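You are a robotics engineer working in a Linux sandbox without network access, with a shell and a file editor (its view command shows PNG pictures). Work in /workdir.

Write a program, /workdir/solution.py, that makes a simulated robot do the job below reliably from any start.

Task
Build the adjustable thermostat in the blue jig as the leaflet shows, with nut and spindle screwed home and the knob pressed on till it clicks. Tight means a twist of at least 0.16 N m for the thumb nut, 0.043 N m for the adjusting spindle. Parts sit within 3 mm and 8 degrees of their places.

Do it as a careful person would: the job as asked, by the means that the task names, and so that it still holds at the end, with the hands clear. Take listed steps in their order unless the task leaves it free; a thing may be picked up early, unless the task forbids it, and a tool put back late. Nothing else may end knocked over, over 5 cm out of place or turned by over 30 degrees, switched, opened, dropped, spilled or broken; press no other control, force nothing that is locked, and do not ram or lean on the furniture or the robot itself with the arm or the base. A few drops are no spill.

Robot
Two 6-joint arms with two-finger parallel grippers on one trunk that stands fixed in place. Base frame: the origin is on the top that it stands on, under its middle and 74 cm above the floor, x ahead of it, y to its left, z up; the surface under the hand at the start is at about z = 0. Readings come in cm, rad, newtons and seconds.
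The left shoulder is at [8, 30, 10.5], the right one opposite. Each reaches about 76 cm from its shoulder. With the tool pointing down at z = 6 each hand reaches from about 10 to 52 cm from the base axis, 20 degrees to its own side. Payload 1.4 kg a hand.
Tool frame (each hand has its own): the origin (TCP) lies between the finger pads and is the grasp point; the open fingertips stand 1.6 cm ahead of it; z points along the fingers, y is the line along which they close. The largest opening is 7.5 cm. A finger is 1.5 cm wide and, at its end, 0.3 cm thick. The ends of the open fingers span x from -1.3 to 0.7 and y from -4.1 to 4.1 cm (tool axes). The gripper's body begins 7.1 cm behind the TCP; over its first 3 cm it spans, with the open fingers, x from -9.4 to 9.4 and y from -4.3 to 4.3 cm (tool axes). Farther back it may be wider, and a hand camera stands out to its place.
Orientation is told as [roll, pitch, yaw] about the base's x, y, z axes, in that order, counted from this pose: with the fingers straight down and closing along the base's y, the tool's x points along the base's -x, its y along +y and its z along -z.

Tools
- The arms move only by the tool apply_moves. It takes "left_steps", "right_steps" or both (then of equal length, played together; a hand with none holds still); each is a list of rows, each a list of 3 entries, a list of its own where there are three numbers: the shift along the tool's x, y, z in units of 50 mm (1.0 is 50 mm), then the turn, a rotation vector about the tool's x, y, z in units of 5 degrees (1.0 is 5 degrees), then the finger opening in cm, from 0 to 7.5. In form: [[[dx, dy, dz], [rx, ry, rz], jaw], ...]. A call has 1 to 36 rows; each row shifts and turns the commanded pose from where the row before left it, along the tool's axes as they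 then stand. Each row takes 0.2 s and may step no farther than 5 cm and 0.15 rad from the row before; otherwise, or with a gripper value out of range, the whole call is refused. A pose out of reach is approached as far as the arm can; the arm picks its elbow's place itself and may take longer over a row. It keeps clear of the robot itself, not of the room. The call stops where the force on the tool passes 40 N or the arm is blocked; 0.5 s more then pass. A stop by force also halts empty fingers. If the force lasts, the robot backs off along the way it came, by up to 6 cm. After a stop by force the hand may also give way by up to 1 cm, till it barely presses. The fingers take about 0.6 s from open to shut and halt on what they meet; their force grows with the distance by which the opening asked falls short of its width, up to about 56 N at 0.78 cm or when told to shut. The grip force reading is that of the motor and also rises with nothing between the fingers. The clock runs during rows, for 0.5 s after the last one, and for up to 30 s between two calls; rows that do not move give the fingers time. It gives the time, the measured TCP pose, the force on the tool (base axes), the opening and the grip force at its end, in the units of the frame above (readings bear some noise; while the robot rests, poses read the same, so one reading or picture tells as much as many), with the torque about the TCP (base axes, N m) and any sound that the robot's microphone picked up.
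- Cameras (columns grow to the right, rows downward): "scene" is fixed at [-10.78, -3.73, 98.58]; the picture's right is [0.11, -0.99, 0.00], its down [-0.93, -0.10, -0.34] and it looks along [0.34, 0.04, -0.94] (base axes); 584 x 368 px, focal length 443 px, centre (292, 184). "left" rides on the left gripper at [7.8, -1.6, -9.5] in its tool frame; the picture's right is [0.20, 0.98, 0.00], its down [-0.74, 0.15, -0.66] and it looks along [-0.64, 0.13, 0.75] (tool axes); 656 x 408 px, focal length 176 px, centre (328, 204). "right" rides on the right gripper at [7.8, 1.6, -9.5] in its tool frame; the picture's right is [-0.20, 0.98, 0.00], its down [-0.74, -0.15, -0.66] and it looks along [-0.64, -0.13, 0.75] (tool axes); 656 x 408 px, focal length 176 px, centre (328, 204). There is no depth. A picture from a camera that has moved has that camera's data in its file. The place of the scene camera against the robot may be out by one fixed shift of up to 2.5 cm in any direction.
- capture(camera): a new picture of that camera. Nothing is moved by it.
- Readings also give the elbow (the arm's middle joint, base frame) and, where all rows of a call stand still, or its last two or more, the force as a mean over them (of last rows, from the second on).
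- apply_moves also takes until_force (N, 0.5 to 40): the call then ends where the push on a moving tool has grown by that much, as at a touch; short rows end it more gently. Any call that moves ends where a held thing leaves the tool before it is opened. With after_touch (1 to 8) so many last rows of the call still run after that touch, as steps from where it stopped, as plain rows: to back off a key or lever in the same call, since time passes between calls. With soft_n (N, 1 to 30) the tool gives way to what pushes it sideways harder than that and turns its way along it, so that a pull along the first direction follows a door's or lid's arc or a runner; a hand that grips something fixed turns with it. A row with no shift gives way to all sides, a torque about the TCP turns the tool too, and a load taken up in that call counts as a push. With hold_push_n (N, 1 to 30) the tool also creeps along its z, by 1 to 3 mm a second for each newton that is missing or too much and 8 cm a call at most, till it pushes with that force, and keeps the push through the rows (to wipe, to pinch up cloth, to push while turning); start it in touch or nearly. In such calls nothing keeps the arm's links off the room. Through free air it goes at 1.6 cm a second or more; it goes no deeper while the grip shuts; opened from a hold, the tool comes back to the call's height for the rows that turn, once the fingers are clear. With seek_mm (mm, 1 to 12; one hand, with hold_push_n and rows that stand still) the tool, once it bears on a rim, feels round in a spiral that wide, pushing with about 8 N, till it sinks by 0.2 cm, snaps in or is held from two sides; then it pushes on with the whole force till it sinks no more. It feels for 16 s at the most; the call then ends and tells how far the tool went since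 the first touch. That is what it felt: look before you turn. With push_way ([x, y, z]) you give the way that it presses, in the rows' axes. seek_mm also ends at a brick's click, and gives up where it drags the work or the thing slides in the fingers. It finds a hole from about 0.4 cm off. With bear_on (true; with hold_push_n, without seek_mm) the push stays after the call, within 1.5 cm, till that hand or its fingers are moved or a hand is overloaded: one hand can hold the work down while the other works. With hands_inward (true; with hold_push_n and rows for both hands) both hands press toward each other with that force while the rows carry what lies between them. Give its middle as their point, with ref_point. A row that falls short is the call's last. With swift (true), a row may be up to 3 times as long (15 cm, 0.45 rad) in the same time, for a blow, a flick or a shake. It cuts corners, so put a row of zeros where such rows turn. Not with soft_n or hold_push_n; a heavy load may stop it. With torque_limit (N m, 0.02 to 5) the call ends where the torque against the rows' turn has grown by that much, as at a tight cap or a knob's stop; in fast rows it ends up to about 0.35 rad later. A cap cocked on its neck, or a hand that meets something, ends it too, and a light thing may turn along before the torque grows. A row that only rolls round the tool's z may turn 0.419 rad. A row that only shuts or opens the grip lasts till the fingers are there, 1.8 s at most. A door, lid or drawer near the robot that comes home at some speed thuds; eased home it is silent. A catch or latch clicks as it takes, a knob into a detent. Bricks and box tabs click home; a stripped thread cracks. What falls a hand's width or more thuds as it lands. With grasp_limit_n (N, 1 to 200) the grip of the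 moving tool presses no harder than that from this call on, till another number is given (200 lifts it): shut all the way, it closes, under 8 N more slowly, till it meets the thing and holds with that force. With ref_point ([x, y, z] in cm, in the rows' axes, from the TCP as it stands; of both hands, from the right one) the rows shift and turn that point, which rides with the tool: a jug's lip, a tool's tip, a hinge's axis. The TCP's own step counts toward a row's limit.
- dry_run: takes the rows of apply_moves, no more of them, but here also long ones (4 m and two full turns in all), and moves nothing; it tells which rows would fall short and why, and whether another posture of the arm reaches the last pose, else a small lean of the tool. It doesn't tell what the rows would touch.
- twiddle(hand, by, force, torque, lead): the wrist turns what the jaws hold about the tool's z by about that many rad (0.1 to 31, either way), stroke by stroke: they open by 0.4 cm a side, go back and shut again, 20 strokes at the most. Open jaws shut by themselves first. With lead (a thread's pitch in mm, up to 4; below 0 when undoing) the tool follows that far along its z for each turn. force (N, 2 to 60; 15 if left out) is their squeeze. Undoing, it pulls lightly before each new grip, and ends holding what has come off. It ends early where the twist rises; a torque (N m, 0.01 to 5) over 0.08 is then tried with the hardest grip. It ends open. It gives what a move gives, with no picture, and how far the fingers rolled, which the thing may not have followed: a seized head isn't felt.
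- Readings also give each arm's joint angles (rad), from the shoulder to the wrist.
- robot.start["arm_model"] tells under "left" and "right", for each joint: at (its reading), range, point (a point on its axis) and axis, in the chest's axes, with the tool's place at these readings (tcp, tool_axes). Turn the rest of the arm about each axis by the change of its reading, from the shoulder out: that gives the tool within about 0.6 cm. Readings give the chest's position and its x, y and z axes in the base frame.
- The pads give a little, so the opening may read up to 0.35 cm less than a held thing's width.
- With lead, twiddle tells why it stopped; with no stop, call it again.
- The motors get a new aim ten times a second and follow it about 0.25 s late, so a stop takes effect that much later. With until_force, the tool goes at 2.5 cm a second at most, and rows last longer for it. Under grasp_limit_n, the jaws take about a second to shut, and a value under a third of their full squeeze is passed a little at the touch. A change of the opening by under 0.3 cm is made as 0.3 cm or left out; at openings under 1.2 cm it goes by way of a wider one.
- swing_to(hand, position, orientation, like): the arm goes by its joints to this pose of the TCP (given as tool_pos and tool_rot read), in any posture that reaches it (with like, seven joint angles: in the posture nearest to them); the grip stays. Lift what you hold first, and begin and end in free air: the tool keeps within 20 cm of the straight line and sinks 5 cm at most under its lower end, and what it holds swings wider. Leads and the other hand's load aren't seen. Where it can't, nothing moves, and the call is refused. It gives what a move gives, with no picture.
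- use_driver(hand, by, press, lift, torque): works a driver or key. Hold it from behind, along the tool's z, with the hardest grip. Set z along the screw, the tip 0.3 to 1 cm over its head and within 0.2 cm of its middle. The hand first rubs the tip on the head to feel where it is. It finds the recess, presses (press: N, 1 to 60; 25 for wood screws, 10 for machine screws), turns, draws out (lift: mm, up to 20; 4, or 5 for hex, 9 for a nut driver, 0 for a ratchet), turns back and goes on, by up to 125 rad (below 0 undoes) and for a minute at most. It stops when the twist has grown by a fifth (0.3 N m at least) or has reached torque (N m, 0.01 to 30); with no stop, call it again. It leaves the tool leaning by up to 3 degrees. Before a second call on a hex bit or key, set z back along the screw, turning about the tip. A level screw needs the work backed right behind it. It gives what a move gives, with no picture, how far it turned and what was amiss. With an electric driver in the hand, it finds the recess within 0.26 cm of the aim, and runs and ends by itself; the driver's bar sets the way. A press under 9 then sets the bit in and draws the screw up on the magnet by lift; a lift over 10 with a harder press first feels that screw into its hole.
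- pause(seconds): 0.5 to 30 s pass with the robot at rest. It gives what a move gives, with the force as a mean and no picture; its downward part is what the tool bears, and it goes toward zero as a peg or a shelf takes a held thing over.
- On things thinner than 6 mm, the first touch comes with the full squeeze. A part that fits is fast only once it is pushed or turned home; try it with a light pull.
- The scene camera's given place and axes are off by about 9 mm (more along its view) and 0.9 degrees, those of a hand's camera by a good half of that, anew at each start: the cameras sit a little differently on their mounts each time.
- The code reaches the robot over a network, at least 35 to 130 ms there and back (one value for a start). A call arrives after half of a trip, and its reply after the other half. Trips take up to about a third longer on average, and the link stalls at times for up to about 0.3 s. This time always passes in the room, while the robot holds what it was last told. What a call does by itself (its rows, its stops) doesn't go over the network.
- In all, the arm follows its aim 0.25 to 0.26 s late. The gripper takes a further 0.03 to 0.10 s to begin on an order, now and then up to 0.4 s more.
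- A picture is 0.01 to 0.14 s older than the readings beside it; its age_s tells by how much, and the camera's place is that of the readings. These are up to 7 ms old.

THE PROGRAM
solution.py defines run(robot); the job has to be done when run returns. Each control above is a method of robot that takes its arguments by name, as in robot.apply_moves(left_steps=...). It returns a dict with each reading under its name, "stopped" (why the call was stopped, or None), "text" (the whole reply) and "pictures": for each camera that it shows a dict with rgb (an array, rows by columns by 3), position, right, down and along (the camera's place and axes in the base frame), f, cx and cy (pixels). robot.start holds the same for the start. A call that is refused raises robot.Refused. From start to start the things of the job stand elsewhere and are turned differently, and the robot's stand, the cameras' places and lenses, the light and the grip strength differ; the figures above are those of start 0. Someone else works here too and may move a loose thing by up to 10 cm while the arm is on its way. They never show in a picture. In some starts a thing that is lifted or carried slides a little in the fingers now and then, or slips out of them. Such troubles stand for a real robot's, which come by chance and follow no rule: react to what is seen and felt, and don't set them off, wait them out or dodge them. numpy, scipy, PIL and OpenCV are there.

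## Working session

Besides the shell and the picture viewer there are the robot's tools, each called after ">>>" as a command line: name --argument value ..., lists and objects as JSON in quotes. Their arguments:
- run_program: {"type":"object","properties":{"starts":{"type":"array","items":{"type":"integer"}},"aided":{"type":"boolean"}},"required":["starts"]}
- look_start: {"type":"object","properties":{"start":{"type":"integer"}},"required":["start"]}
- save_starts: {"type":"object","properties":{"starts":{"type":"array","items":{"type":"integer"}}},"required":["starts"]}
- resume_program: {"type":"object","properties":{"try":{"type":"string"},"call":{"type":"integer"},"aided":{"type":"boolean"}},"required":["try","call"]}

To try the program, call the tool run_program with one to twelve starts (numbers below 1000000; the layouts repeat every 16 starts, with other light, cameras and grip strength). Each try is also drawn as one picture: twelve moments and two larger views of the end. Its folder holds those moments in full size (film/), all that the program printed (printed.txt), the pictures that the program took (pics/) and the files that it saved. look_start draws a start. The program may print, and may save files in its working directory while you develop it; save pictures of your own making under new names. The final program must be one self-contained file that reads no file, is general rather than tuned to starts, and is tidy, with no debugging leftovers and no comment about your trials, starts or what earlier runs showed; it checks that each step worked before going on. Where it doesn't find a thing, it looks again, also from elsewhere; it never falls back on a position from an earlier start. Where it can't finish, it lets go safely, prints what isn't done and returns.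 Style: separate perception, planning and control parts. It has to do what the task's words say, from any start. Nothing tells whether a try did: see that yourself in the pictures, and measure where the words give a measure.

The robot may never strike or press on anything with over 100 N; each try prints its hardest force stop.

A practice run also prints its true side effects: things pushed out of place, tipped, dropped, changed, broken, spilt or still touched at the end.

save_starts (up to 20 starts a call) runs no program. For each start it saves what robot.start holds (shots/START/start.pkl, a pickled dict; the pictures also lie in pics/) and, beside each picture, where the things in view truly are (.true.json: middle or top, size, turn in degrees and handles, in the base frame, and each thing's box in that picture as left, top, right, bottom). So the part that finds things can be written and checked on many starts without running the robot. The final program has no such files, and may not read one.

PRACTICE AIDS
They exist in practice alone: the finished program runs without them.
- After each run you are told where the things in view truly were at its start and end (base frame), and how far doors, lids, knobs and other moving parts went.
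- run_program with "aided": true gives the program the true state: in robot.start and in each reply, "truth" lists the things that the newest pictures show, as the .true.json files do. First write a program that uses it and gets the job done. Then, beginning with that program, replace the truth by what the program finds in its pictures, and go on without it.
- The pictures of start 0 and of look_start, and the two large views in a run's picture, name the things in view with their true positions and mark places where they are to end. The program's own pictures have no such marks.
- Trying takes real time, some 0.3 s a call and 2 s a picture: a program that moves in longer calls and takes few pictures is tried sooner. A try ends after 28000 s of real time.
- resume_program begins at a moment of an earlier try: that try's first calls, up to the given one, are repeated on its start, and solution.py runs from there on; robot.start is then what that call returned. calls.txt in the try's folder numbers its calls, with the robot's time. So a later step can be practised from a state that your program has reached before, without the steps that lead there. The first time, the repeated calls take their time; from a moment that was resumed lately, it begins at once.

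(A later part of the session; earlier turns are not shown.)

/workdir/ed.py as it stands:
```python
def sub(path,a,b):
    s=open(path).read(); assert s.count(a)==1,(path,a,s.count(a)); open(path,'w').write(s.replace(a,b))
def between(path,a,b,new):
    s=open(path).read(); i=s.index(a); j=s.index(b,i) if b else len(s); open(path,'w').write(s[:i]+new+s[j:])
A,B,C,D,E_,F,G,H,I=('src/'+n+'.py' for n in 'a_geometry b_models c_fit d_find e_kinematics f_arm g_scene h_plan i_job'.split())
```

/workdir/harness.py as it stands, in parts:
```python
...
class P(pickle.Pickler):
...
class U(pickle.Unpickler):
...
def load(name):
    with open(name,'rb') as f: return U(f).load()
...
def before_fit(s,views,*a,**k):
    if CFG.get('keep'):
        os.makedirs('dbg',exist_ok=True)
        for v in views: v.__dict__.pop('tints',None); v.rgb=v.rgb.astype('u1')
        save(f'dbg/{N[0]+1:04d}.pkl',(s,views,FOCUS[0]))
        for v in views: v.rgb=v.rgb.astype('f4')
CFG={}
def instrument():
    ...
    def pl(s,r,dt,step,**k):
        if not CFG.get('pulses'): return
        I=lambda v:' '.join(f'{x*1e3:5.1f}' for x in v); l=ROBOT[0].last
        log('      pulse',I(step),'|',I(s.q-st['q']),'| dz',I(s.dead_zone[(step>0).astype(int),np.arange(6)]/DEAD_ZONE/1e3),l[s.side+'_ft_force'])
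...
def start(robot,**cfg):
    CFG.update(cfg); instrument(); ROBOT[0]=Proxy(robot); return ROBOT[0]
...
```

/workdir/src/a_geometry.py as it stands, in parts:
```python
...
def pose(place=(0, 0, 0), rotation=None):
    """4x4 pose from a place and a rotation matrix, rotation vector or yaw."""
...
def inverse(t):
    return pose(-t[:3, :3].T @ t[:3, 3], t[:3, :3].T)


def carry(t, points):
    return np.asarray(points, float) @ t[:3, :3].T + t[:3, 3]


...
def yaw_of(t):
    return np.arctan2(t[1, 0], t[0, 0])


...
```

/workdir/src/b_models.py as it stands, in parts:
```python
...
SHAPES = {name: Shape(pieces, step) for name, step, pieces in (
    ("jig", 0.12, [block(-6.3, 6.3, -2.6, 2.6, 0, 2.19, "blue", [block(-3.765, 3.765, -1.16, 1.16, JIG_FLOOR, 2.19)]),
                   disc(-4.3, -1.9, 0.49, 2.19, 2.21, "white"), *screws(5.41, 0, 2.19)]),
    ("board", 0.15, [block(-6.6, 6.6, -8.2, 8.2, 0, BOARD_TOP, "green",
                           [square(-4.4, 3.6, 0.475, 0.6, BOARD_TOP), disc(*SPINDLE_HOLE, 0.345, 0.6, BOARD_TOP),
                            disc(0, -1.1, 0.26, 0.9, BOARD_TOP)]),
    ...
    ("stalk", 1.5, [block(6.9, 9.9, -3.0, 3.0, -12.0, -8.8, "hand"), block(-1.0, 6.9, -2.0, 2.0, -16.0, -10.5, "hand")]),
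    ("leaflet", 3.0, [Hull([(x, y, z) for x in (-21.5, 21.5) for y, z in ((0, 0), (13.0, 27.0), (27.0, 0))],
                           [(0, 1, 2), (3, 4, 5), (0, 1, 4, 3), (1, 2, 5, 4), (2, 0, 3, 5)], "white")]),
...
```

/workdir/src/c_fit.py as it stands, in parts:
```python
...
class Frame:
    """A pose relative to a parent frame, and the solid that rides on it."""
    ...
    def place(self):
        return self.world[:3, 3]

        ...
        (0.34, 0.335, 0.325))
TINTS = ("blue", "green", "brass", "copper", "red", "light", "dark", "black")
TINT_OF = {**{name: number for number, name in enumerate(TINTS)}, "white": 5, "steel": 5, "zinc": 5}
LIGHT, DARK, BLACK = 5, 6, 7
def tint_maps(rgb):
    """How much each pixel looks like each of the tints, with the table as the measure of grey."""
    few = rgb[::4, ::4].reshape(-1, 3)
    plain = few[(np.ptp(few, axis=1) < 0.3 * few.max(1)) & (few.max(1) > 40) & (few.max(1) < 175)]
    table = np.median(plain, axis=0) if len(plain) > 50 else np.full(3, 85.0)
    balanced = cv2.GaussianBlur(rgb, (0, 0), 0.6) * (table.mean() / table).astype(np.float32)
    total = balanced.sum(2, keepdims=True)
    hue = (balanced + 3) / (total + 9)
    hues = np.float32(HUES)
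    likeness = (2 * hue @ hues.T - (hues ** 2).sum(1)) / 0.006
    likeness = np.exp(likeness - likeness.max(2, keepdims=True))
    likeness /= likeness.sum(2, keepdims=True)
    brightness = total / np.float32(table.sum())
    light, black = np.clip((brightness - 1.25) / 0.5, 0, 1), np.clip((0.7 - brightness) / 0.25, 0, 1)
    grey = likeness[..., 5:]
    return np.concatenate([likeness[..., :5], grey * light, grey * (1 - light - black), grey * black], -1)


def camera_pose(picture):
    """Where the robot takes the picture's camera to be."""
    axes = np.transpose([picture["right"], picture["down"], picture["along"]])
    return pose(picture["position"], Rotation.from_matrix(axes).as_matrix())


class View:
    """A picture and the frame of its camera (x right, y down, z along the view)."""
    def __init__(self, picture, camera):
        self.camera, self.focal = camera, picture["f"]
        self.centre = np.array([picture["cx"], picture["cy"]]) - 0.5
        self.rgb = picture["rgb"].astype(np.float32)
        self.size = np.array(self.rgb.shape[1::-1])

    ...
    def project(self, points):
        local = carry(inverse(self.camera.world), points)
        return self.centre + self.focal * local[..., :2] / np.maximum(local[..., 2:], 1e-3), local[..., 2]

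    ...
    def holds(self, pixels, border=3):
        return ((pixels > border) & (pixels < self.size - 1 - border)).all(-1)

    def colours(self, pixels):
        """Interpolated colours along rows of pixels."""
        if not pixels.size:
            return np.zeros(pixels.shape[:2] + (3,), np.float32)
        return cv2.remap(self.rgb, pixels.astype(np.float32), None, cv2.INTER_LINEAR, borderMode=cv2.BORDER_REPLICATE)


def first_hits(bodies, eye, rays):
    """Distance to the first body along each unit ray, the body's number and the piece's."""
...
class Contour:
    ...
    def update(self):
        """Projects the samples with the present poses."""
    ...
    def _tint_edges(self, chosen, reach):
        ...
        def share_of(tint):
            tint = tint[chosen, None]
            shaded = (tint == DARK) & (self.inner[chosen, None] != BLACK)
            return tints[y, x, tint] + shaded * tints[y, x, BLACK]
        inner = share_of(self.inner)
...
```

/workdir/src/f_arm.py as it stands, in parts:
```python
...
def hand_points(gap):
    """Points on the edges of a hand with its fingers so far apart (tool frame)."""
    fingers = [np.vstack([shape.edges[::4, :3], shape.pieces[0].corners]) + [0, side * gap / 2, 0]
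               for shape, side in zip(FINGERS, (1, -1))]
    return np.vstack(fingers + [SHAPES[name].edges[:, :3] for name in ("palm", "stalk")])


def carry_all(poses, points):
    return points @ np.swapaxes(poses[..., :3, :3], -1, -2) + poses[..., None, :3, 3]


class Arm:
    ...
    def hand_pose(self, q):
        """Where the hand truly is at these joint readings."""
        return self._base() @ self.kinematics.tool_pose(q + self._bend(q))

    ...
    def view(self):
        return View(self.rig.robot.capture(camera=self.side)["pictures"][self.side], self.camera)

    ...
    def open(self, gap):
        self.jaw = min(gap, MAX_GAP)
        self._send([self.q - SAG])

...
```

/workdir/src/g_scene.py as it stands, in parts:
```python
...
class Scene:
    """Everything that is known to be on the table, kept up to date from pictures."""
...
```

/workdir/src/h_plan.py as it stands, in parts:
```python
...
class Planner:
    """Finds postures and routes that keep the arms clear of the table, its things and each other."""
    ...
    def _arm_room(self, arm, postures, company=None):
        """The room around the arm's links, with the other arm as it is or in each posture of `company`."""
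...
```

```bash
cd /workdir && cat > src/d_find.py <<'E'
from c_fit import *
# =============================================================================
# Perception: finding things on the table
# =============================================================================

CELL = 0.5
CELLS = np.stack(np.meshgrid(np.arange(-6, 70, CELL), np.arange(-76, 76, CELL), indexing="ij"), -1)
SQUARE_ON = -np.pi / 2       # the yaw of something that faces the robot
STRANGER_HEIGHT = 10.5       # how tall things are taken to be that do not belong to the kit


def at_level(places, level):
    return np.concatenate([places, np.broadcast_to(level, places.shape[:-1])[..., None]], -1)


def box_sum(layer, size):
    """For each cell, the sum over a box of this size around it."""
    cells = tuple(int(s / CELL) // 2 * 2 + 1 for s in size)
    return cv2.boxFilter(layer.astype(np.float32), -1, cells, normalize=False, borderType=cv2.BORDER_CONSTANT)


def grown(mask, by):
    """The cells that lie no farther than so much from the mask."""
    return cv2.distanceTransform((~mask).astype(np.uint8), cv2.DIST_L2, 5) * CELL <= by


def footprint(things):
    """The cells that the things stand on."""
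    points, mask = at_level(CELLS, 0.1).reshape(-1, 3), np.zeros(CELLS.shape[:2], bool)
    for thing in things:
        mask |= thing.shape.distance(carry(inverse(thing.world), points), 0.1).reshape(mask.shape) < 0.1
    return mask


class Still(View):
    """A view that stays valid after its camera has moved on."""
    COARSE = 4

    def __init__(self, view, robot_solids, things=()):
        self.__dict__.update(view.__dict__, tints=view.tints, camera=Frame(view.camera.world))
        self.solids = [Frame(solid.world, None, solid.shape) for solid in robot_solids]
        pixels = np.stack(np.meshgrid(*(np.arange(0, size, self.COARSE) + 1.5 for size in self.size)), -1)
        rays, kernel = self.rays(pixels.reshape(-1, 2)), np.ones((3, 3), np.uint8)
        robot, scenery = (np.minimum(first_hits(solids, self.camera.place, rays)[0], 1e3).reshape(pixels.shape[:2])
                          for solids in (self.solids, things))
        self.ranges = np.where(cv2.erode(robot, kernel) < 1e3, -1.0, cv2.dilate(scenery, kernel))

    def sample(self, points):
        """The row and column of each point, and the pixels per cm that it is seen with (0: hidden)."""
        pixels, depth = self.project(points)
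        framed = self.holds(pixels) & (depth > 1)
        x, y = np.moveaxis(np.rint(pixels * framed[..., None]).astype(int), -1, 0)
        towards = self.camera.place - points
        distance, height = np.linalg.norm(towards, axis=-1), np.maximum(towards[..., 2], 0)
        seen = framed & (distance < self.ranges[y // self.COARSE, x // self.COARSE] + 0.5) & (height > 0.4 * distance)
        return (y, x), seen * np.minimum(self.focal * np.sqrt(height / np.maximum(depth, 1) ** 3), 1.3 * self.focal / distance)


def tints_at(stills, points, tints=slice(None)):
    """The tints that the stills show at these points, the sharpest counting most, and where they show any."""
    total, weights = 0, 0
    for still in stills:
        pixel, sharpness = still.sample(points)
        weight = sharpness ** 3
        shown = still.tints[(*pixel, tints)]
        total, weights = total + (shown.T * weight.T).T, weights + weight
    return (total.T / np.maximum(255 * weights.T, 1e-6)).T, weights > 0


def covered(stills, level):
    """How sure it is that something other than the table lies in each cell: every still that sees it says so."""
    bare, seen = np.zeros(CELLS.shape[:2]), np.zeros(CELLS.shape[:2], bool)
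    for still in stills:
        pixel, sharpness = still.sample(at_level(CELLS, level))
        bare = np.maximum(bare, (sharpness > 2) * still.tints[pixel][..., DARK:].sum(-1) / 255)
        seen |= sharpness > 2
    return seen * (1 - bare), seen


def find_fixtures(stills):
    """Rough poses of the jig, the board and the rack: patches of their colour with bare table around."""
    tints, seen = tints_at(stills, at_level(CELLS, 1.2))
    found = {}
    for name, paint in (("jig", "blue"), ("board", "green"), ("rack", "green")):
        size = np.ptp(SHAPES[name].box, axis=0)[:2]
        colour, table = tints[..., TINT_OF[paint]], tints[..., DARK] + tints[..., BLACK]
        inside = box_sum(colour, size) / (box_sum(seen, size) + 0.15 * size.prod() / CELL ** 2)
        around = box_sum(table, size + 5) - box_sum(table, size)
        score = inside * around / (box_sum(seen, size + 5) - box_sum(seen, size) + 20 / CELL ** 2)
        best = np.unravel_index(score.argmax(), score.shape)
        if score[best] > 0.2:
            found[name] = pose((*CELLS[best], 0), SQUARE_ON)
            tints[(np.abs(CELLS - CELLS[best]) < size[::-1] / 2 + 2).all(-1), TINT_OF[paint]] = 0
    return found


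def find_leaflets(stills):
    """The standing leaflets: long straight borders, facing the robot, between the table and a pale sheet."""
    filled, seen = covered(stills, 0.0)
    pale = filled * np.minimum(tints_at(stills, at_level(CELLS, 0.0), LIGHT)[0] * 1.5, 1)
    bare, width, leaflets = seen * (1 - filled), SHAPES["leaflet"].box[1, 0] * 2, []
    along, across = np.arange(-90, 90, CELL), np.arange(20, 80, CELL)

    def turned(layer, yaw):
        """The layer in the axes of a leaflet with this yaw: rows lead away from the robot."""
        places = carry(pose(rotation=yaw), at_level(np.stack(np.meshgrid(along, across), -1), 0.0))
        return cv2.remap(layer.astype(np.float32), np.float32((places[..., :2] - CELLS[0, 0])[..., ::-1] / CELL), None,
                         cv2.INTER_LINEAR)
    while len(leaflets) < 3:
        best = (0.3,)
        for yaw in SQUARE_ON + np.radians(np.arange(-70, 71, 1.5)):
            sheet, table, known = (turned(layer, yaw) for layer in (pale, bare, seen))
            sheet, known = (np.roll(box_sum(layer, (0, 2.5)), -3, 0) / 5 for layer in (sheet, known))
            border = sheet * np.roll(box_sum(table, (0, 1.5)), 2, 0) / 3
            score = box_sum(1.3 * border - 0.3 * known, (width - 1, 0)) * CELL / width
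            row, column = np.unravel_index(score.argmax(), score.shape)
            best = max(best, (score[row, column], yaw, along[column], across[row]))
        if len(best) == 1:
            break
        print(best)
        leaflets.append(Frame(pose(rotation=best[1]) @ pose((*best[2:], 0)), None, SHAPES["leaflet"], "leaflet"))
        pale *= ~grown(footprint(leaflets), 3.0)
    return leaflets
E
cat > /tmp/e.py <<'E'
from ed import *
sub(C,'''    return np.concatenate([likeness[..., :5], grey * light, grey * (1 - light - black), grey * black], -1)''','''    maps = np.concatenate([likeness[..., :5], grey * light, grey * (1 - light - black), grey * black], -1)
    return np.rint(255 * maps).astype(np.uint8)''')
sub(C,'''looks like each of the tints, with''','''looks like each of the tints (0 to 255), with''')
sub(C,'''    few = rgb[::4, ::4]''','''    rgb = rgb.astype(np.float32)
    few = rgb[::4, ::4]''')
sub(C,'''picture["rgb"].astype(np.float32)''','''picture["rgb"]''')
sub(C,'''        return cv2.remap(self.rgb, pixels.astype(np.float32), None, cv2.INTER_LINEAR, borderMode=cv2.BORDER_REPLICATE)''','''        return cv2.remap(np.float32(self.rgb), np.float32(pixels), None, cv2.INTER_LINEAR, borderMode=cv2.BORDER_REPLICATE)''')
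sub(C,'''return tints[y, x, tint] + shaded * tints[y, x, BLACK]''','''return tints[y, x, tint] / 255 + shaded * tints[y, x, BLACK] / 255''')
sub(B,'''for x in (-21.5, 21.5) for y, z in ((0, 0), (13.0, 27.0), (27.0, 0))]''','''for x in (-21.5, 21.5) for y, z in ((0, 0), (13.0, 27.0), (20.0, 0))]''')
sub('harness.py','''        for v in views: v.__dict__.pop('tints',None); v.rgb=v.rgb.astype('u1')
''','''        for v in views: v.__dict__.pop('tints',None)
''')
sub('harness.py','''        for v in views: v.rgb=v.rgb.astype('f4')
''','')
E
PYTHONPATH=. python3 /tmp/e.py; cat > t2.py <<'E'
from harness import *
def plan_pic(stills,name,things=()):
    t,seen=tints_at(stills,at_level(CELLS,.3)); cols=np.array([(255,80,0),(0,160,0),(0,200,230),(30,110,240),(0,0,255),(255,255,255),(80,80,80),(160,0,160)])
    im=(t@cols).astype('u1'); f,s=covered(stills,0.); im2=np.dstack([f*200+s*40]*3).astype('u1')
    fp=footprint(things); im2[fp&grown(~fp,.6)]=(0,0,255)
    return cv2.resize(np.hstack([im[::-1,::-1],im2[::-1,::-1]]),None,fx=2,fy=2,interpolation=0)
if __name__=='__main__':
  ims=[]
  for k in range(16):
    st=pickle.load(open(f'shots/{k}/start.pkl','rb'))
    class R: start=st
    sc=Scene(R); p=st['pictures']['scene']; t=time.time()
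    stills=[Still(View(p,Frame(camera_pose(p))),sc.robot_solids)]
    fx=find_fixtures(stills); print(k,{n:w[:2,3] for n,w in fx.items()})
    ls=find_leaflets(stills); print([(l.place[:2],np.degrees(yaw_of(l.world)).round()) for l in ls],time.time()-t)
    ims.append(plan_pic(stills,'',ls+[Frame(w,None,SHAPES[n]) for n,w in fx.items()]))
  cv2.imwrite('v/p.png',np.vstack([np.hstack(ims[i:i+2]) for i in range(0,16,2)]))
E
python3 t2.py
```

```text
0 {'jig': array([30. , 12.5]), 'board': array([34. , -7.5]), 'rack': array([33.5, 32.5])}
(np.float64(0.5741995434428371), np.float64(-1.6144295580947547), np.float64(-24.0), np.float64(49.0))
(np.float64(0.3003357953803484), np.float64(-1.5882496193148399), np.float64(77.0), np.float64(53.0))
[(array([50.  , 21.84]), np.float64(-92.0)), (array([ 51.65, -77.91]), np.float64(-91.0))] 1.9284937381744385
1 {'jig': array([28. ,  1.5]), 'board': array([ 32.5, -18.5]), 'rack': array([32. , 21.5])}
(np.float64(0.8842802713083666), np.float64(-1.562069680534925), np.float64(3.5), np.float64(54.0))
[(array([54.03, -3.03]), np.float64(-90.0))] 1.294081687927246
2 {'jig': array([23. ,  7.5]), 'board': array([ 27., -12.]), 'rack': array([27. , 27.5])}
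(np.float64(0.7750792392464572), np.float64(-1.6667894356545847), np.float64(-19.5), np.float64(43.5))
[(array([45.17, 15.24]), np.float64(-96.0))] 1.1855251789093018
3 {'jig': array([24.5,  5. ]), 'board': array([ 28.5, -15.5]), 'rack': array([29., 25.])}
(np.float64(0.8902119481286337), np.float64(-1.509709802975095), np.float64(1.0), np.float64(42.5))
(np.float64(0.312429805134618), np.float64(-1.457349925415265), np.float64(49.0), np.float64(38.0))
[(array([42.48,  1.6 ]), np.float64(-86.0)), (array([ 43.3 , -44.38]), np.float64(-84.0))] 1.5517477989196777
4 {'jig': array([21., 12.]), 'board': array([25. , -9.5]), 'rack': array([25.5, 31. ])}
(np.float64(0.5005594297896984), np.float64(-1.7715091907742444), np.float64(-20.0), np.float64(38.0))
[(array([41.22, 12.02]), np.float64(-102.0))] 1.0950684547424316
5 {'jig': array([27.,  1.]), 'board': array([ 31., -19.]), 'rack': array([31. , 20.5])}
(np.float64(0.7897708804108375), np.float64(-1.6667894356545847), np.float64(-8.0), np.float64(49.5))
[(array([50.04,  3.22]), np.float64(-96.0))] 1.137160301208496
6 {'jig': array([27. ,  1.5]), 'board': array([ 31. , -18.5]), 'rack': array([31., 22.])}
(np.float64(0.8634544195130814), np.float64(-1.562069680534925), np.float64(-6.0), np.float64(49.0))
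(np.float64(0.4520820795103561), np.float64(-1.562069680534925), np.float64(53.5), np.float64(48.5))
[(array([48.95,  6.43]), np.float64(-90.0)), (array([ 48.97, -53.07]), np.float64(-90.0))] 1.6965651512145996
7 {'jig': array([23.5, -1. ]), 'board': array([ 27.5, -21.5]), 'rack': array([27.5, 19. ])}
(np.float64(0.918091707451399), np.float64(-1.4835298641951802), np.float64(3.0), np.float64(47.5))
[(array([47.58,  1.15]), np.float64(-85.0))] 1.1419789791107178
8 {'jig': array([24.5,  5.5]), 'board': array([ 28.5, -15. ]), 'rack': array([29. , 25.5])}
(np.float64(0.7466943430346112), np.float64(-1.457349925415265), np.float64(1.0), np.float64(49.0))
(np.float64(0.37548530933468843), np.float64(-1.562069680534925), np.float64(78.0), np.float64(45.0))
[(array([48.8 ,  4.55]), np.float64(-84.0)), (array([ 45.68, -77.6 ]), np.float64(-90.0))] 1.6143803596496582
9 {'jig': array([25. , 16.5]), 'board': array([28.5, -3.5]), 'rack': array([29.5, 37. ])}
(np.float64(0.8025500275367914), np.float64(-1.53588974175501), np.float64(-23.5), np.float64(46.5))
[(array([45.65, 25.11]), np.float64(-88.0))] 1.0667026042938232
10 {'jig': array([29.,  3.]), 'board': array([ 33. , -17.5]), 'rack': array([33., 23.])}
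(np.float64(0.7499576834745185), np.float64(-1.6667894356545847), np.float64(0.5), np.float64(53.5))
[(array([53.21, -5.63]), np.float64(-96.0))] 1.0821833610534668
11 {'jig': array([28. , -4.5]), 'board': array([ 32., -23.])}
(np.float64(0.4677084545756495), np.float64(-1.6929693744344996), np.float64(-6.5), np.float64(50.5))
[(array([50.92,  0.3 ]), np.float64(-97.0))] 1.1998097896575928
12 {'jig': array([24.5,  6.5]), 'board': array([ 28.5, -13.5]), 'rack': array([28.5, 26. ])}
(np.float64(0.8475081865177598), np.float64(-1.509709802975095), np.float64(7.5), np.float64(45.5))
[(array([45.87, -4.71]), np.float64(-86.0))] 1.2358269691467285
13 {'jig': array([22.5,  8.5]), 'board': array([ 27. , -11.5]), 'rack': array([26.5, 28.5])}
(np.float64(0.8380549231240916), np.float64(-1.7191493132144147), np.float64(-12.5), np.float64(44.0))
[(array([45.36,  5.86]), np.float64(-98.0))] 1.1571149826049805
14 {'jig': array([28.5,  1. ]), 'board': array([ 32.5, -19. ]), 'rack': array([32.5, 21. ])}
(np.float64(0.8174473962118459), np.float64(-1.7191493132144147), np.float64(-4.0), np.float64(51.5))
[(array([51.53, -3.66]), np.float64(-98.0))] 1.162865400314331
15 {'jig': array([25.5, -9.5]), 'board': array([ 29.5, -30.5]), 'rack': array([30. , 10.5])}
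(np.float64(0.6503982543945312), np.float64(-1.509709802975095), np.float64(13.5), np.float64(49.0))
[(array([ 49.73, -10.48]), np.float64(-86.0))] 1.1489455699920654
```

View /workdir/v/p.png

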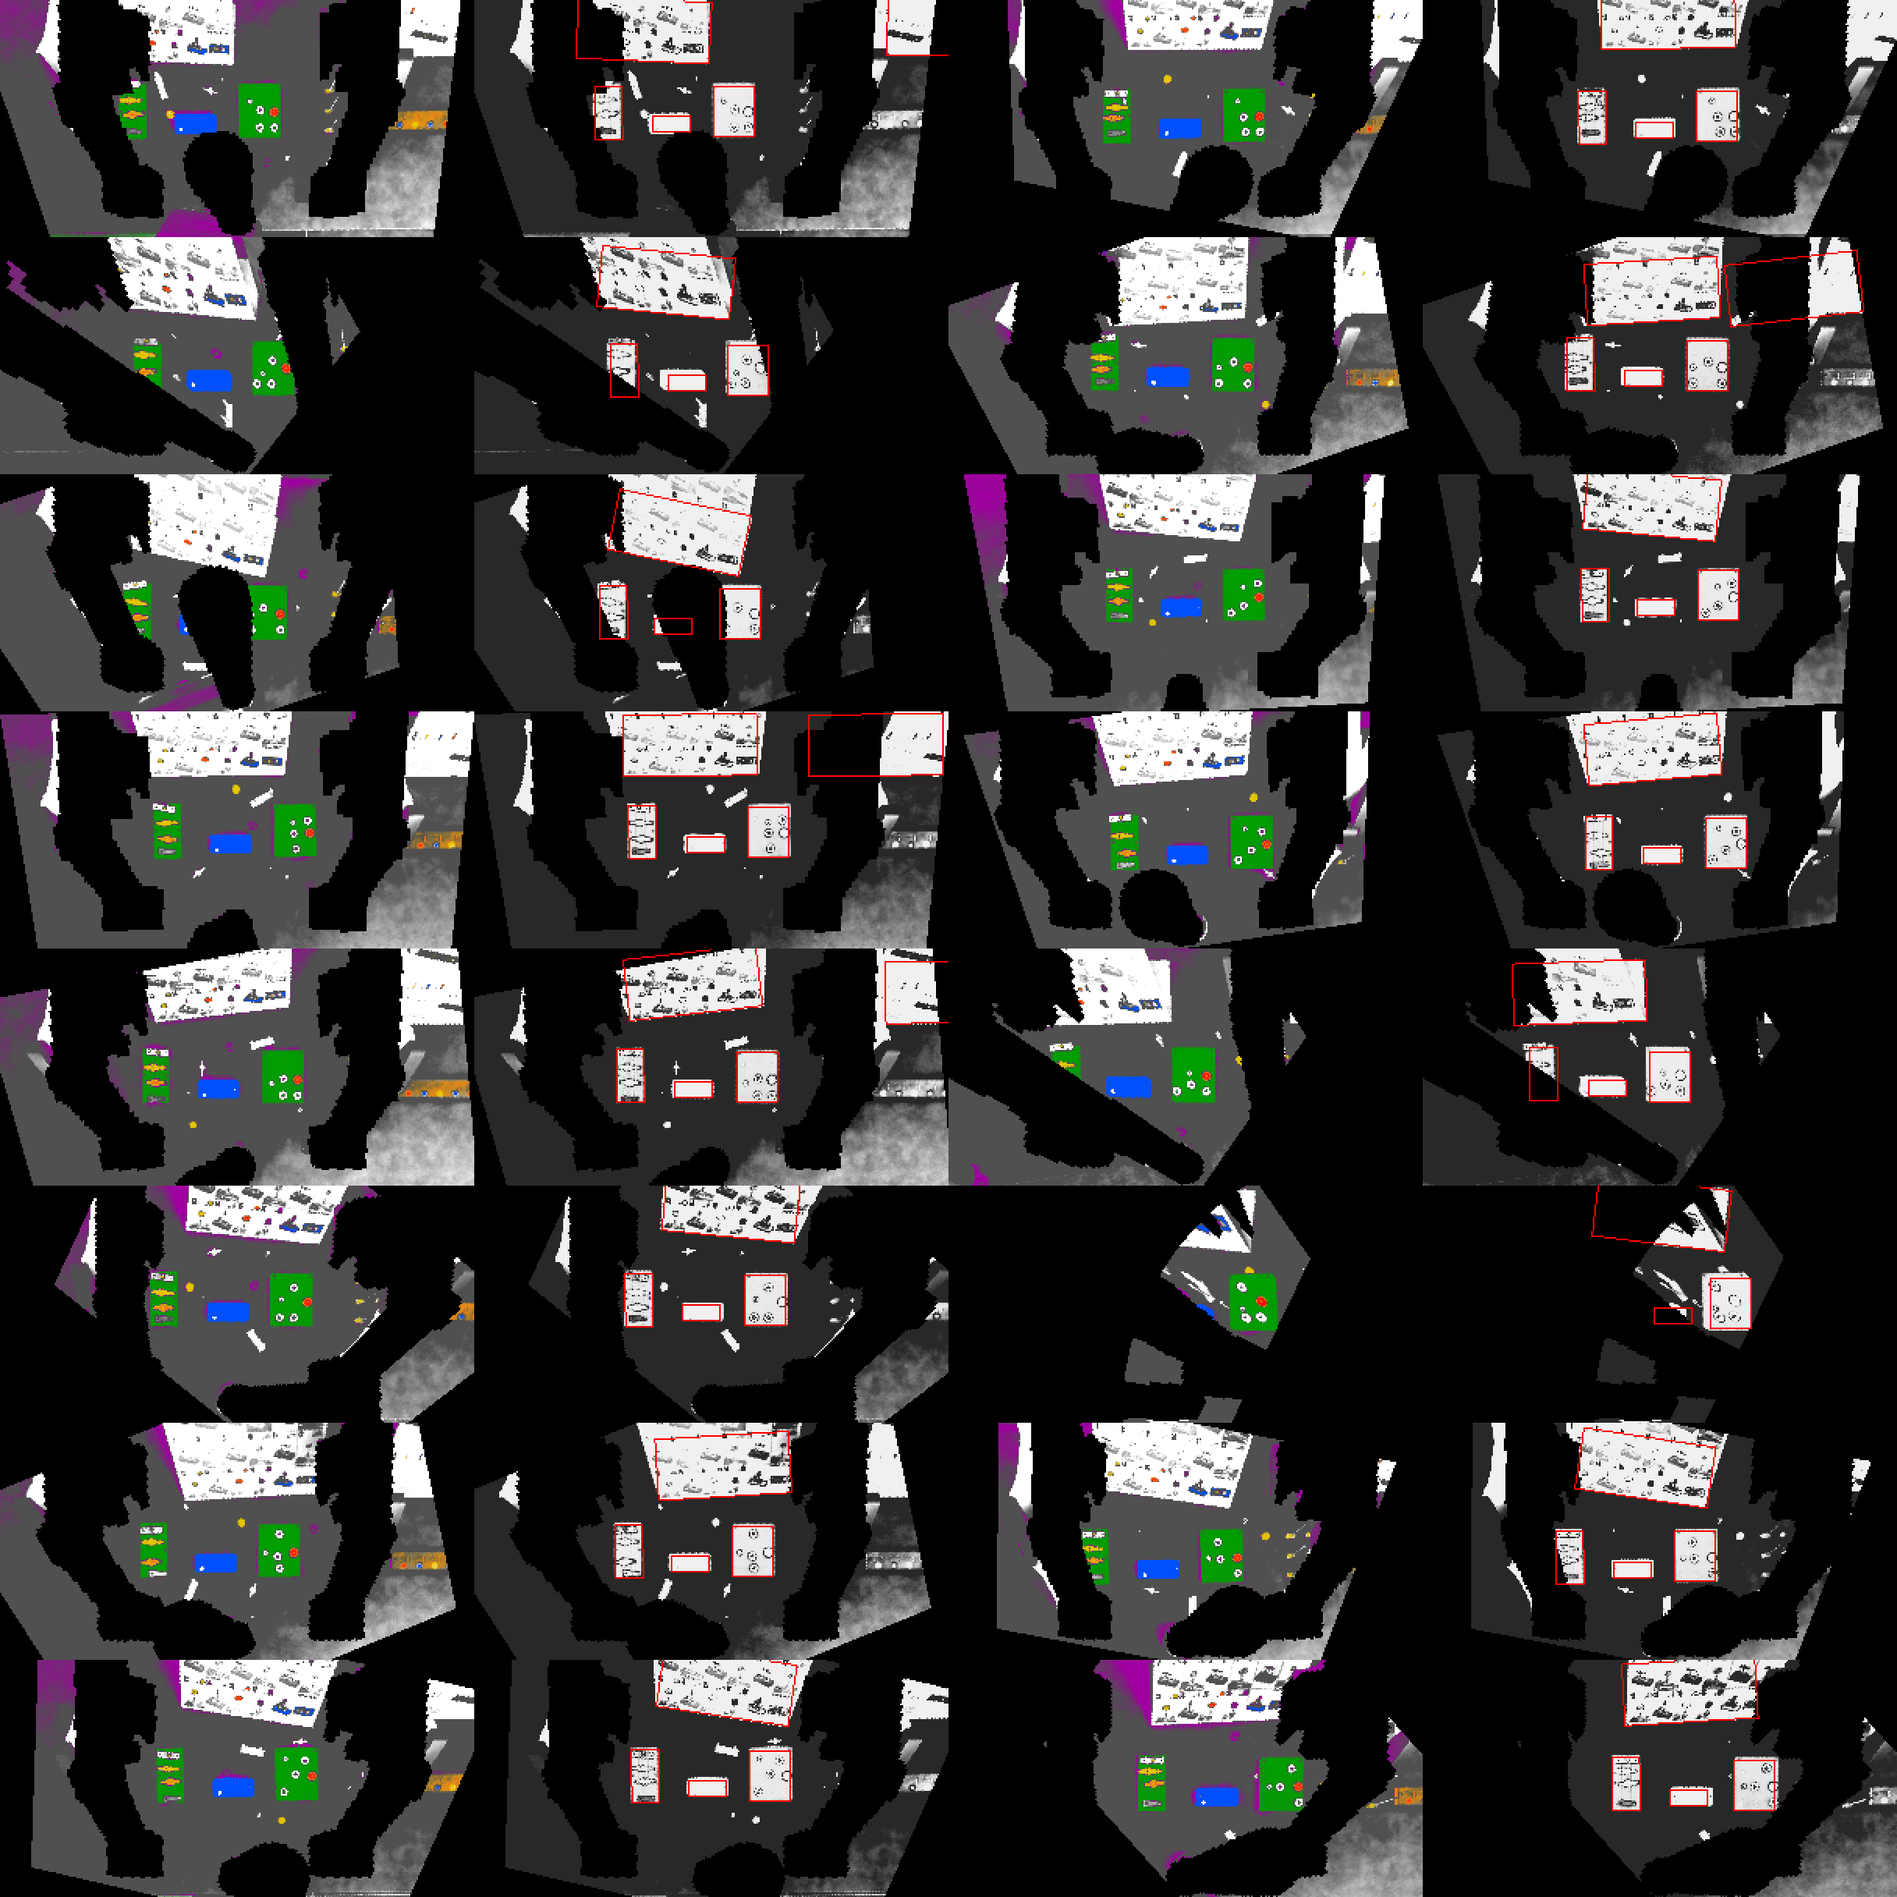

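```bash
cd /workdir && cat > /tmp/e.py <<'E'
from ed import *
between(C,'TINTS = (','def camera_pose','''TINTS = ("blue", "green", "brass", "copper", "red", "light", "dark", "black", "pale")
TINT_OF = {**{name: number for number, name in enumerate(TINTS)}, "white": 5, "steel": 5, "zinc": 5}
LIGHT, DARK, BLACK, PALE = 5, 6, 7, 8


def tint_maps(rgb, even_out=False):
    """How much each pixel looks like each of the tints (0 to 255), with the table as the measure of grey.

    `even_out` discounts wide patches of glare and shade, for all tints but the pale one."""
    rgb = np.float32(rgb)
    few = rgb[::4, ::4].reshape(-1, 3)
    plain = few[(np.ptp(few, axis=1) < 0.3 * few.max(1)) & (few.max(1) > 40) & (few.max(1) < 175)]
    table = np.median(plain, axis=0) if len(plain) > 50 else np.full(3, 85.0)
    balanced = cv2.GaussianBlur(rgb, (0, 0), 0.6) * np.float32(table.mean() / table)
    total = balanced.sum(2, keepdims=True)
    hue = (balanced + 3) / (total + 9)
    hues = np.float32(HUES)
    likeness = (2 * hue @ hues.T - (hues ** 2).sum(1)) / 0.006
    likeness = np.exp(likeness - likeness.max(2, keepdims=True))
    likeness /= likeness.sum(2, keepdims=True)
    brightness, grey = total / np.float32(table.sum()), likeness[..., 5:]
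    pale = np.clip((brightness - 1.4) / 0.5, 0, 1)
    if even_out:
        levels = np.where((grey > 0.5) & (brightness > 0.45), np.minimum(brightness, 2.2), 1.0)[2::4, 2::4]
        levels = cv2.medianBlur(np.uint8(100 * levels), 19)
        brightness = brightness / cv2.resize(np.float32(levels) / 100, rgb.shape[1::-1])[..., None]
    light, black = np.clip((brightness - 1.25) / 0.5, 0, 1), np.clip((0.7 - brightness) / 0.25, 0, 1)
    maps = np.concatenate([likeness[..., :5], grey * light, grey * (1 - light - black), grey * black, pale], -1)
    return np.uint8(np.rint(255 * maps))


''')
sub(D,'tints=view.tints,','tints=tint_maps(view.rgb, True),')
sub(D,'''        bare = np.maximum(bare, (sharpness > 2) * still.tints[pixel][..., DARK:].sum(-1) / 255)
''','''        dark, black, pale = np.moveaxis(still.tints[pixel][..., DARK:] / 255, -1, 0)
        bare = np.maximum(bare, (sharpness > 2) * (dark + black) * (1 - pale))
''')
sub(D,"at_level(CELLS, 0.0), LIGHT)","at_level(CELLS, 0.0), PALE)")
E
PYTHONPATH=. python3 /tmp/e.py; cat > t3.py <<'E'
from harness import *
st=pickle.load(open(f'shots/5/start.pkl','rb'))
class R: start=st
sc=Scene(R); pl=Planner(sc); arm=sc.rig.arms[0]; rng=np.random.default_rng(0)
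sc.rig.arms[1].q=PARKED; arm.gap=0
for f in arm.fingers: f.local=np.eye(4)
v=View(st['pictures']['left'],arm.camera); s=Still(v,arm.fingers+arm.body)
pts=at_level(CELLS[::4,::4],1.).reshape(-1,3); pts=pts[(pts[:,0]>0)&(pts[:,0]<56)&(pts[:,1]>-12)&(pts[:,1]<62)]
wt=np.where(pts[:,1]<42,1,.4)
q=np.c_[rng.uniform(-1.3,.8,60000),rng.uniform(-.9,.6,60000),rng.uniform(1,2.6,60000),rng.uniform(-.6,1.5,60000),np.full(60000,np.pi/2),rng.uniform(-1.8,1.8,60000)]
q=q[((q>arm.kinematics.range[:,0]+.1)&(q<arm.kinematics.range[:,1]-.1)).all(1)]
H=arm.hand_pose(q); P=carry_all(H,hand_points(0.)[::4])
ok=(P[...,2].min(1)>16)&((P[...,2]-(P[...,0]-32)*2.2).min(1)>8)&(P[...,1].min(1)>4)&(P[...,0].max(1)<44)
q,H=q[ok],H[ok]; ok=pl._arm_room(arm,q)>4; q,H=q[ok],H[ok]; print(len(q),arm.kinematics.range)
S=[]
for h in H:
    s.camera.local=h@arm.camera.local; S.append(np.clip(s.sample(pts)[1]/4.5,0,1)**3)
S=np.array(S); ch=[0,0,0]
for it in range(12):
    k=it%3; rest=sum(S[c] for i,c in enumerate(ch) if i!=k)*(it>0)
    ch[k]=((1-np.exp(-1.5*(S+rest)))@wt-6*np.abs(q[:,5])).argmax()
for c in ch: print(q[c],H[c][:3,3],(H[c]@arm.camera.local)[:3,3])
print(np.average(1-np.exp(-1.5*sum(S[c] for c in ch)),weights=wt))
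im=np.stack([S[c] for c in ch],-1).reshape(len(np.unique(pts[:,0])),-1,3)[::-1,::-1]; cv2.imwrite('v/p.png',cv2.resize(im*255,None,fx=12,fy=12,interpolation=0))
E
python3 t3.py
```

```text
0 [[-2.58  3.02]
 [-1.54  2.06]
 [ 0.03  3.05]
 [-1.54  1.54]
 [ 0.03  3.11]
 [-2.06  2.06]]Traceback (most recent call last):
  File "/workdir/t3.py", line 20, in <module>
    k=it%3; rest=sum(S[c] for i,c in enumerate(ch) if i!=k)*(it>0)
                 ~~~^^^^^^^^^^^^^^^^^^^^^^^^^^^^^^^^^^^^^^^
  File "/workdir/t3.py", line 20, in <genexpr>
    k=it%3; rest=sum(S[c] for i,c in enumerate(ch) if i!=k)*(it>0)
                     ~^^^
IndexError: index 0 is out of bounds for axis 0 with size 0
```

View /workdir/v/p.png

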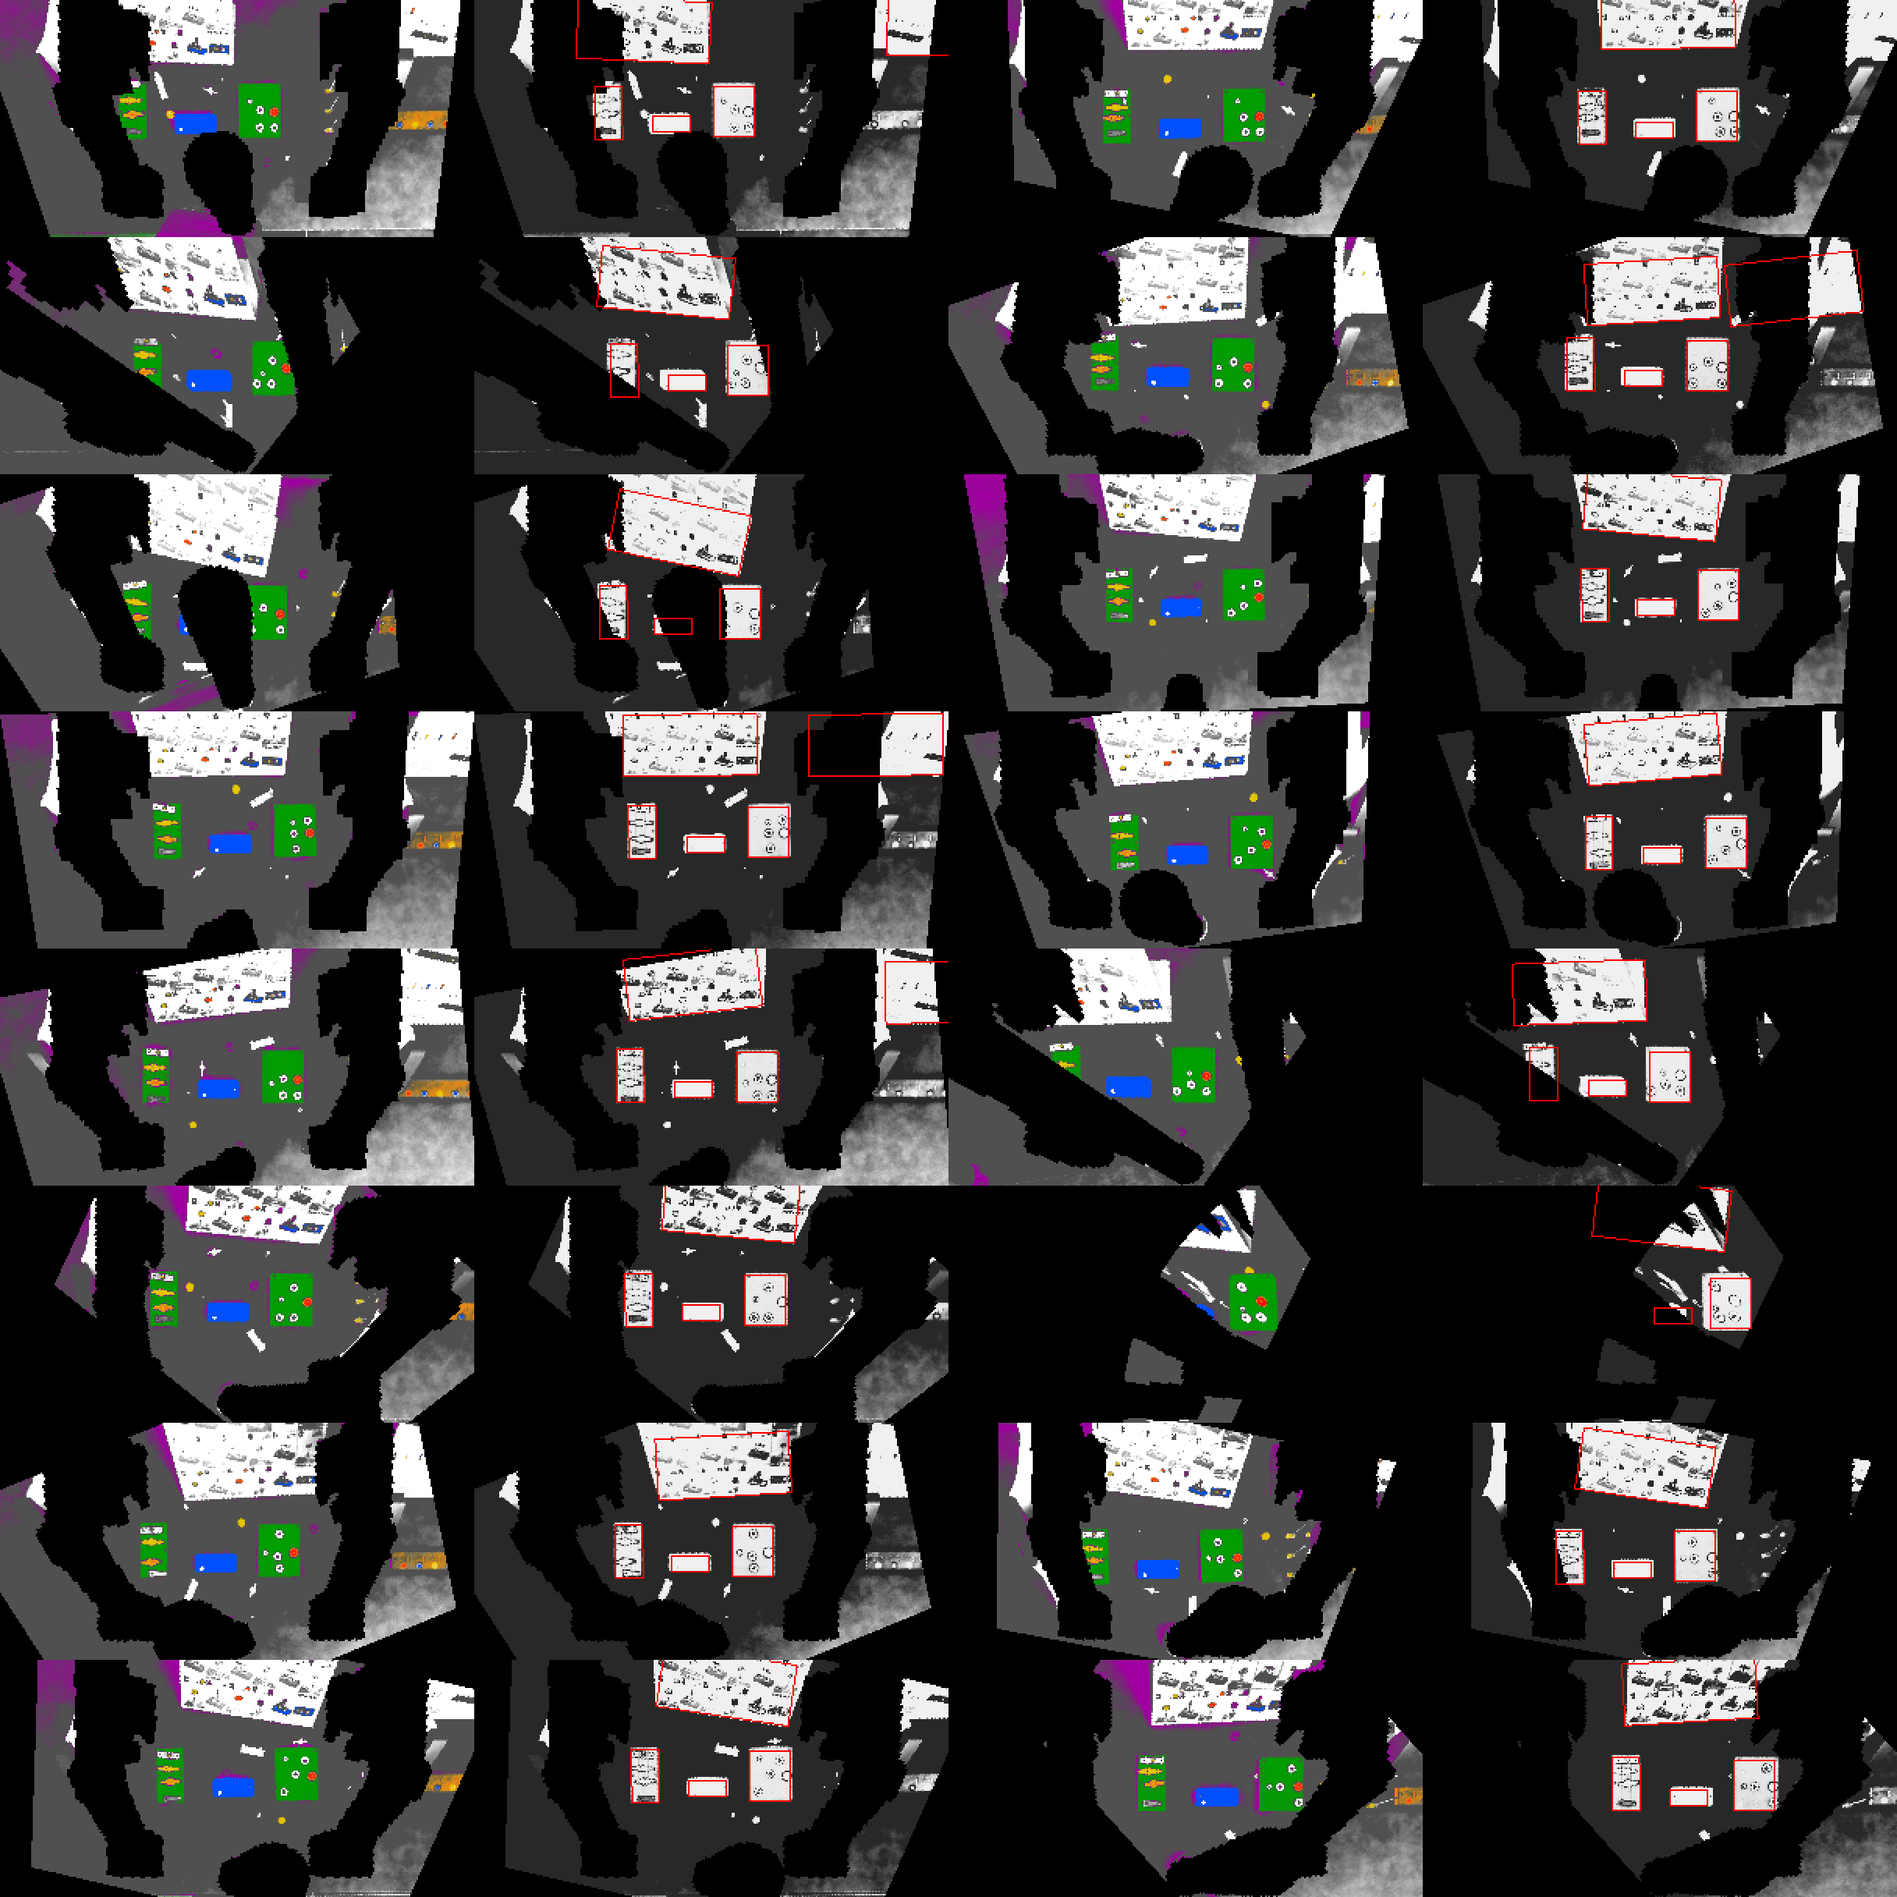

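```bash
cd /workdir && sed -i 's/_arm_room(arm,q)>4/_arm_room(arm,q)>2.6/' t3.py && python3 t3.py
```

```text
23489 [[-2.58  3.02]
 [-1.54  2.06]
 [ 0.03  3.05]
 [-1.54  1.54]
 [ 0.03  3.11]
 [-2.06  2.06]]
[ 0.45 -0.44  1.33  1.39  1.57  1.72] [26.17 15.43 38.83] [18.29 11.04 47.27]
[ 0.14 -0.53  1.92  1.39  1.57 -1.  ] [24.2  31.22 20.29] [16.48 37.93 27.23]
[ 0.18 -0.37  1.89  1.42  1.57  0.63] [23.23 24.33 18.18] [15.24 19.76 26.42]
0.8731853323967914[ WARN:0@8.214] global loadsave.cpp:1063 imwrite_ Unsupported depth image for selected encoder is fallbacked to CV_8U.
```

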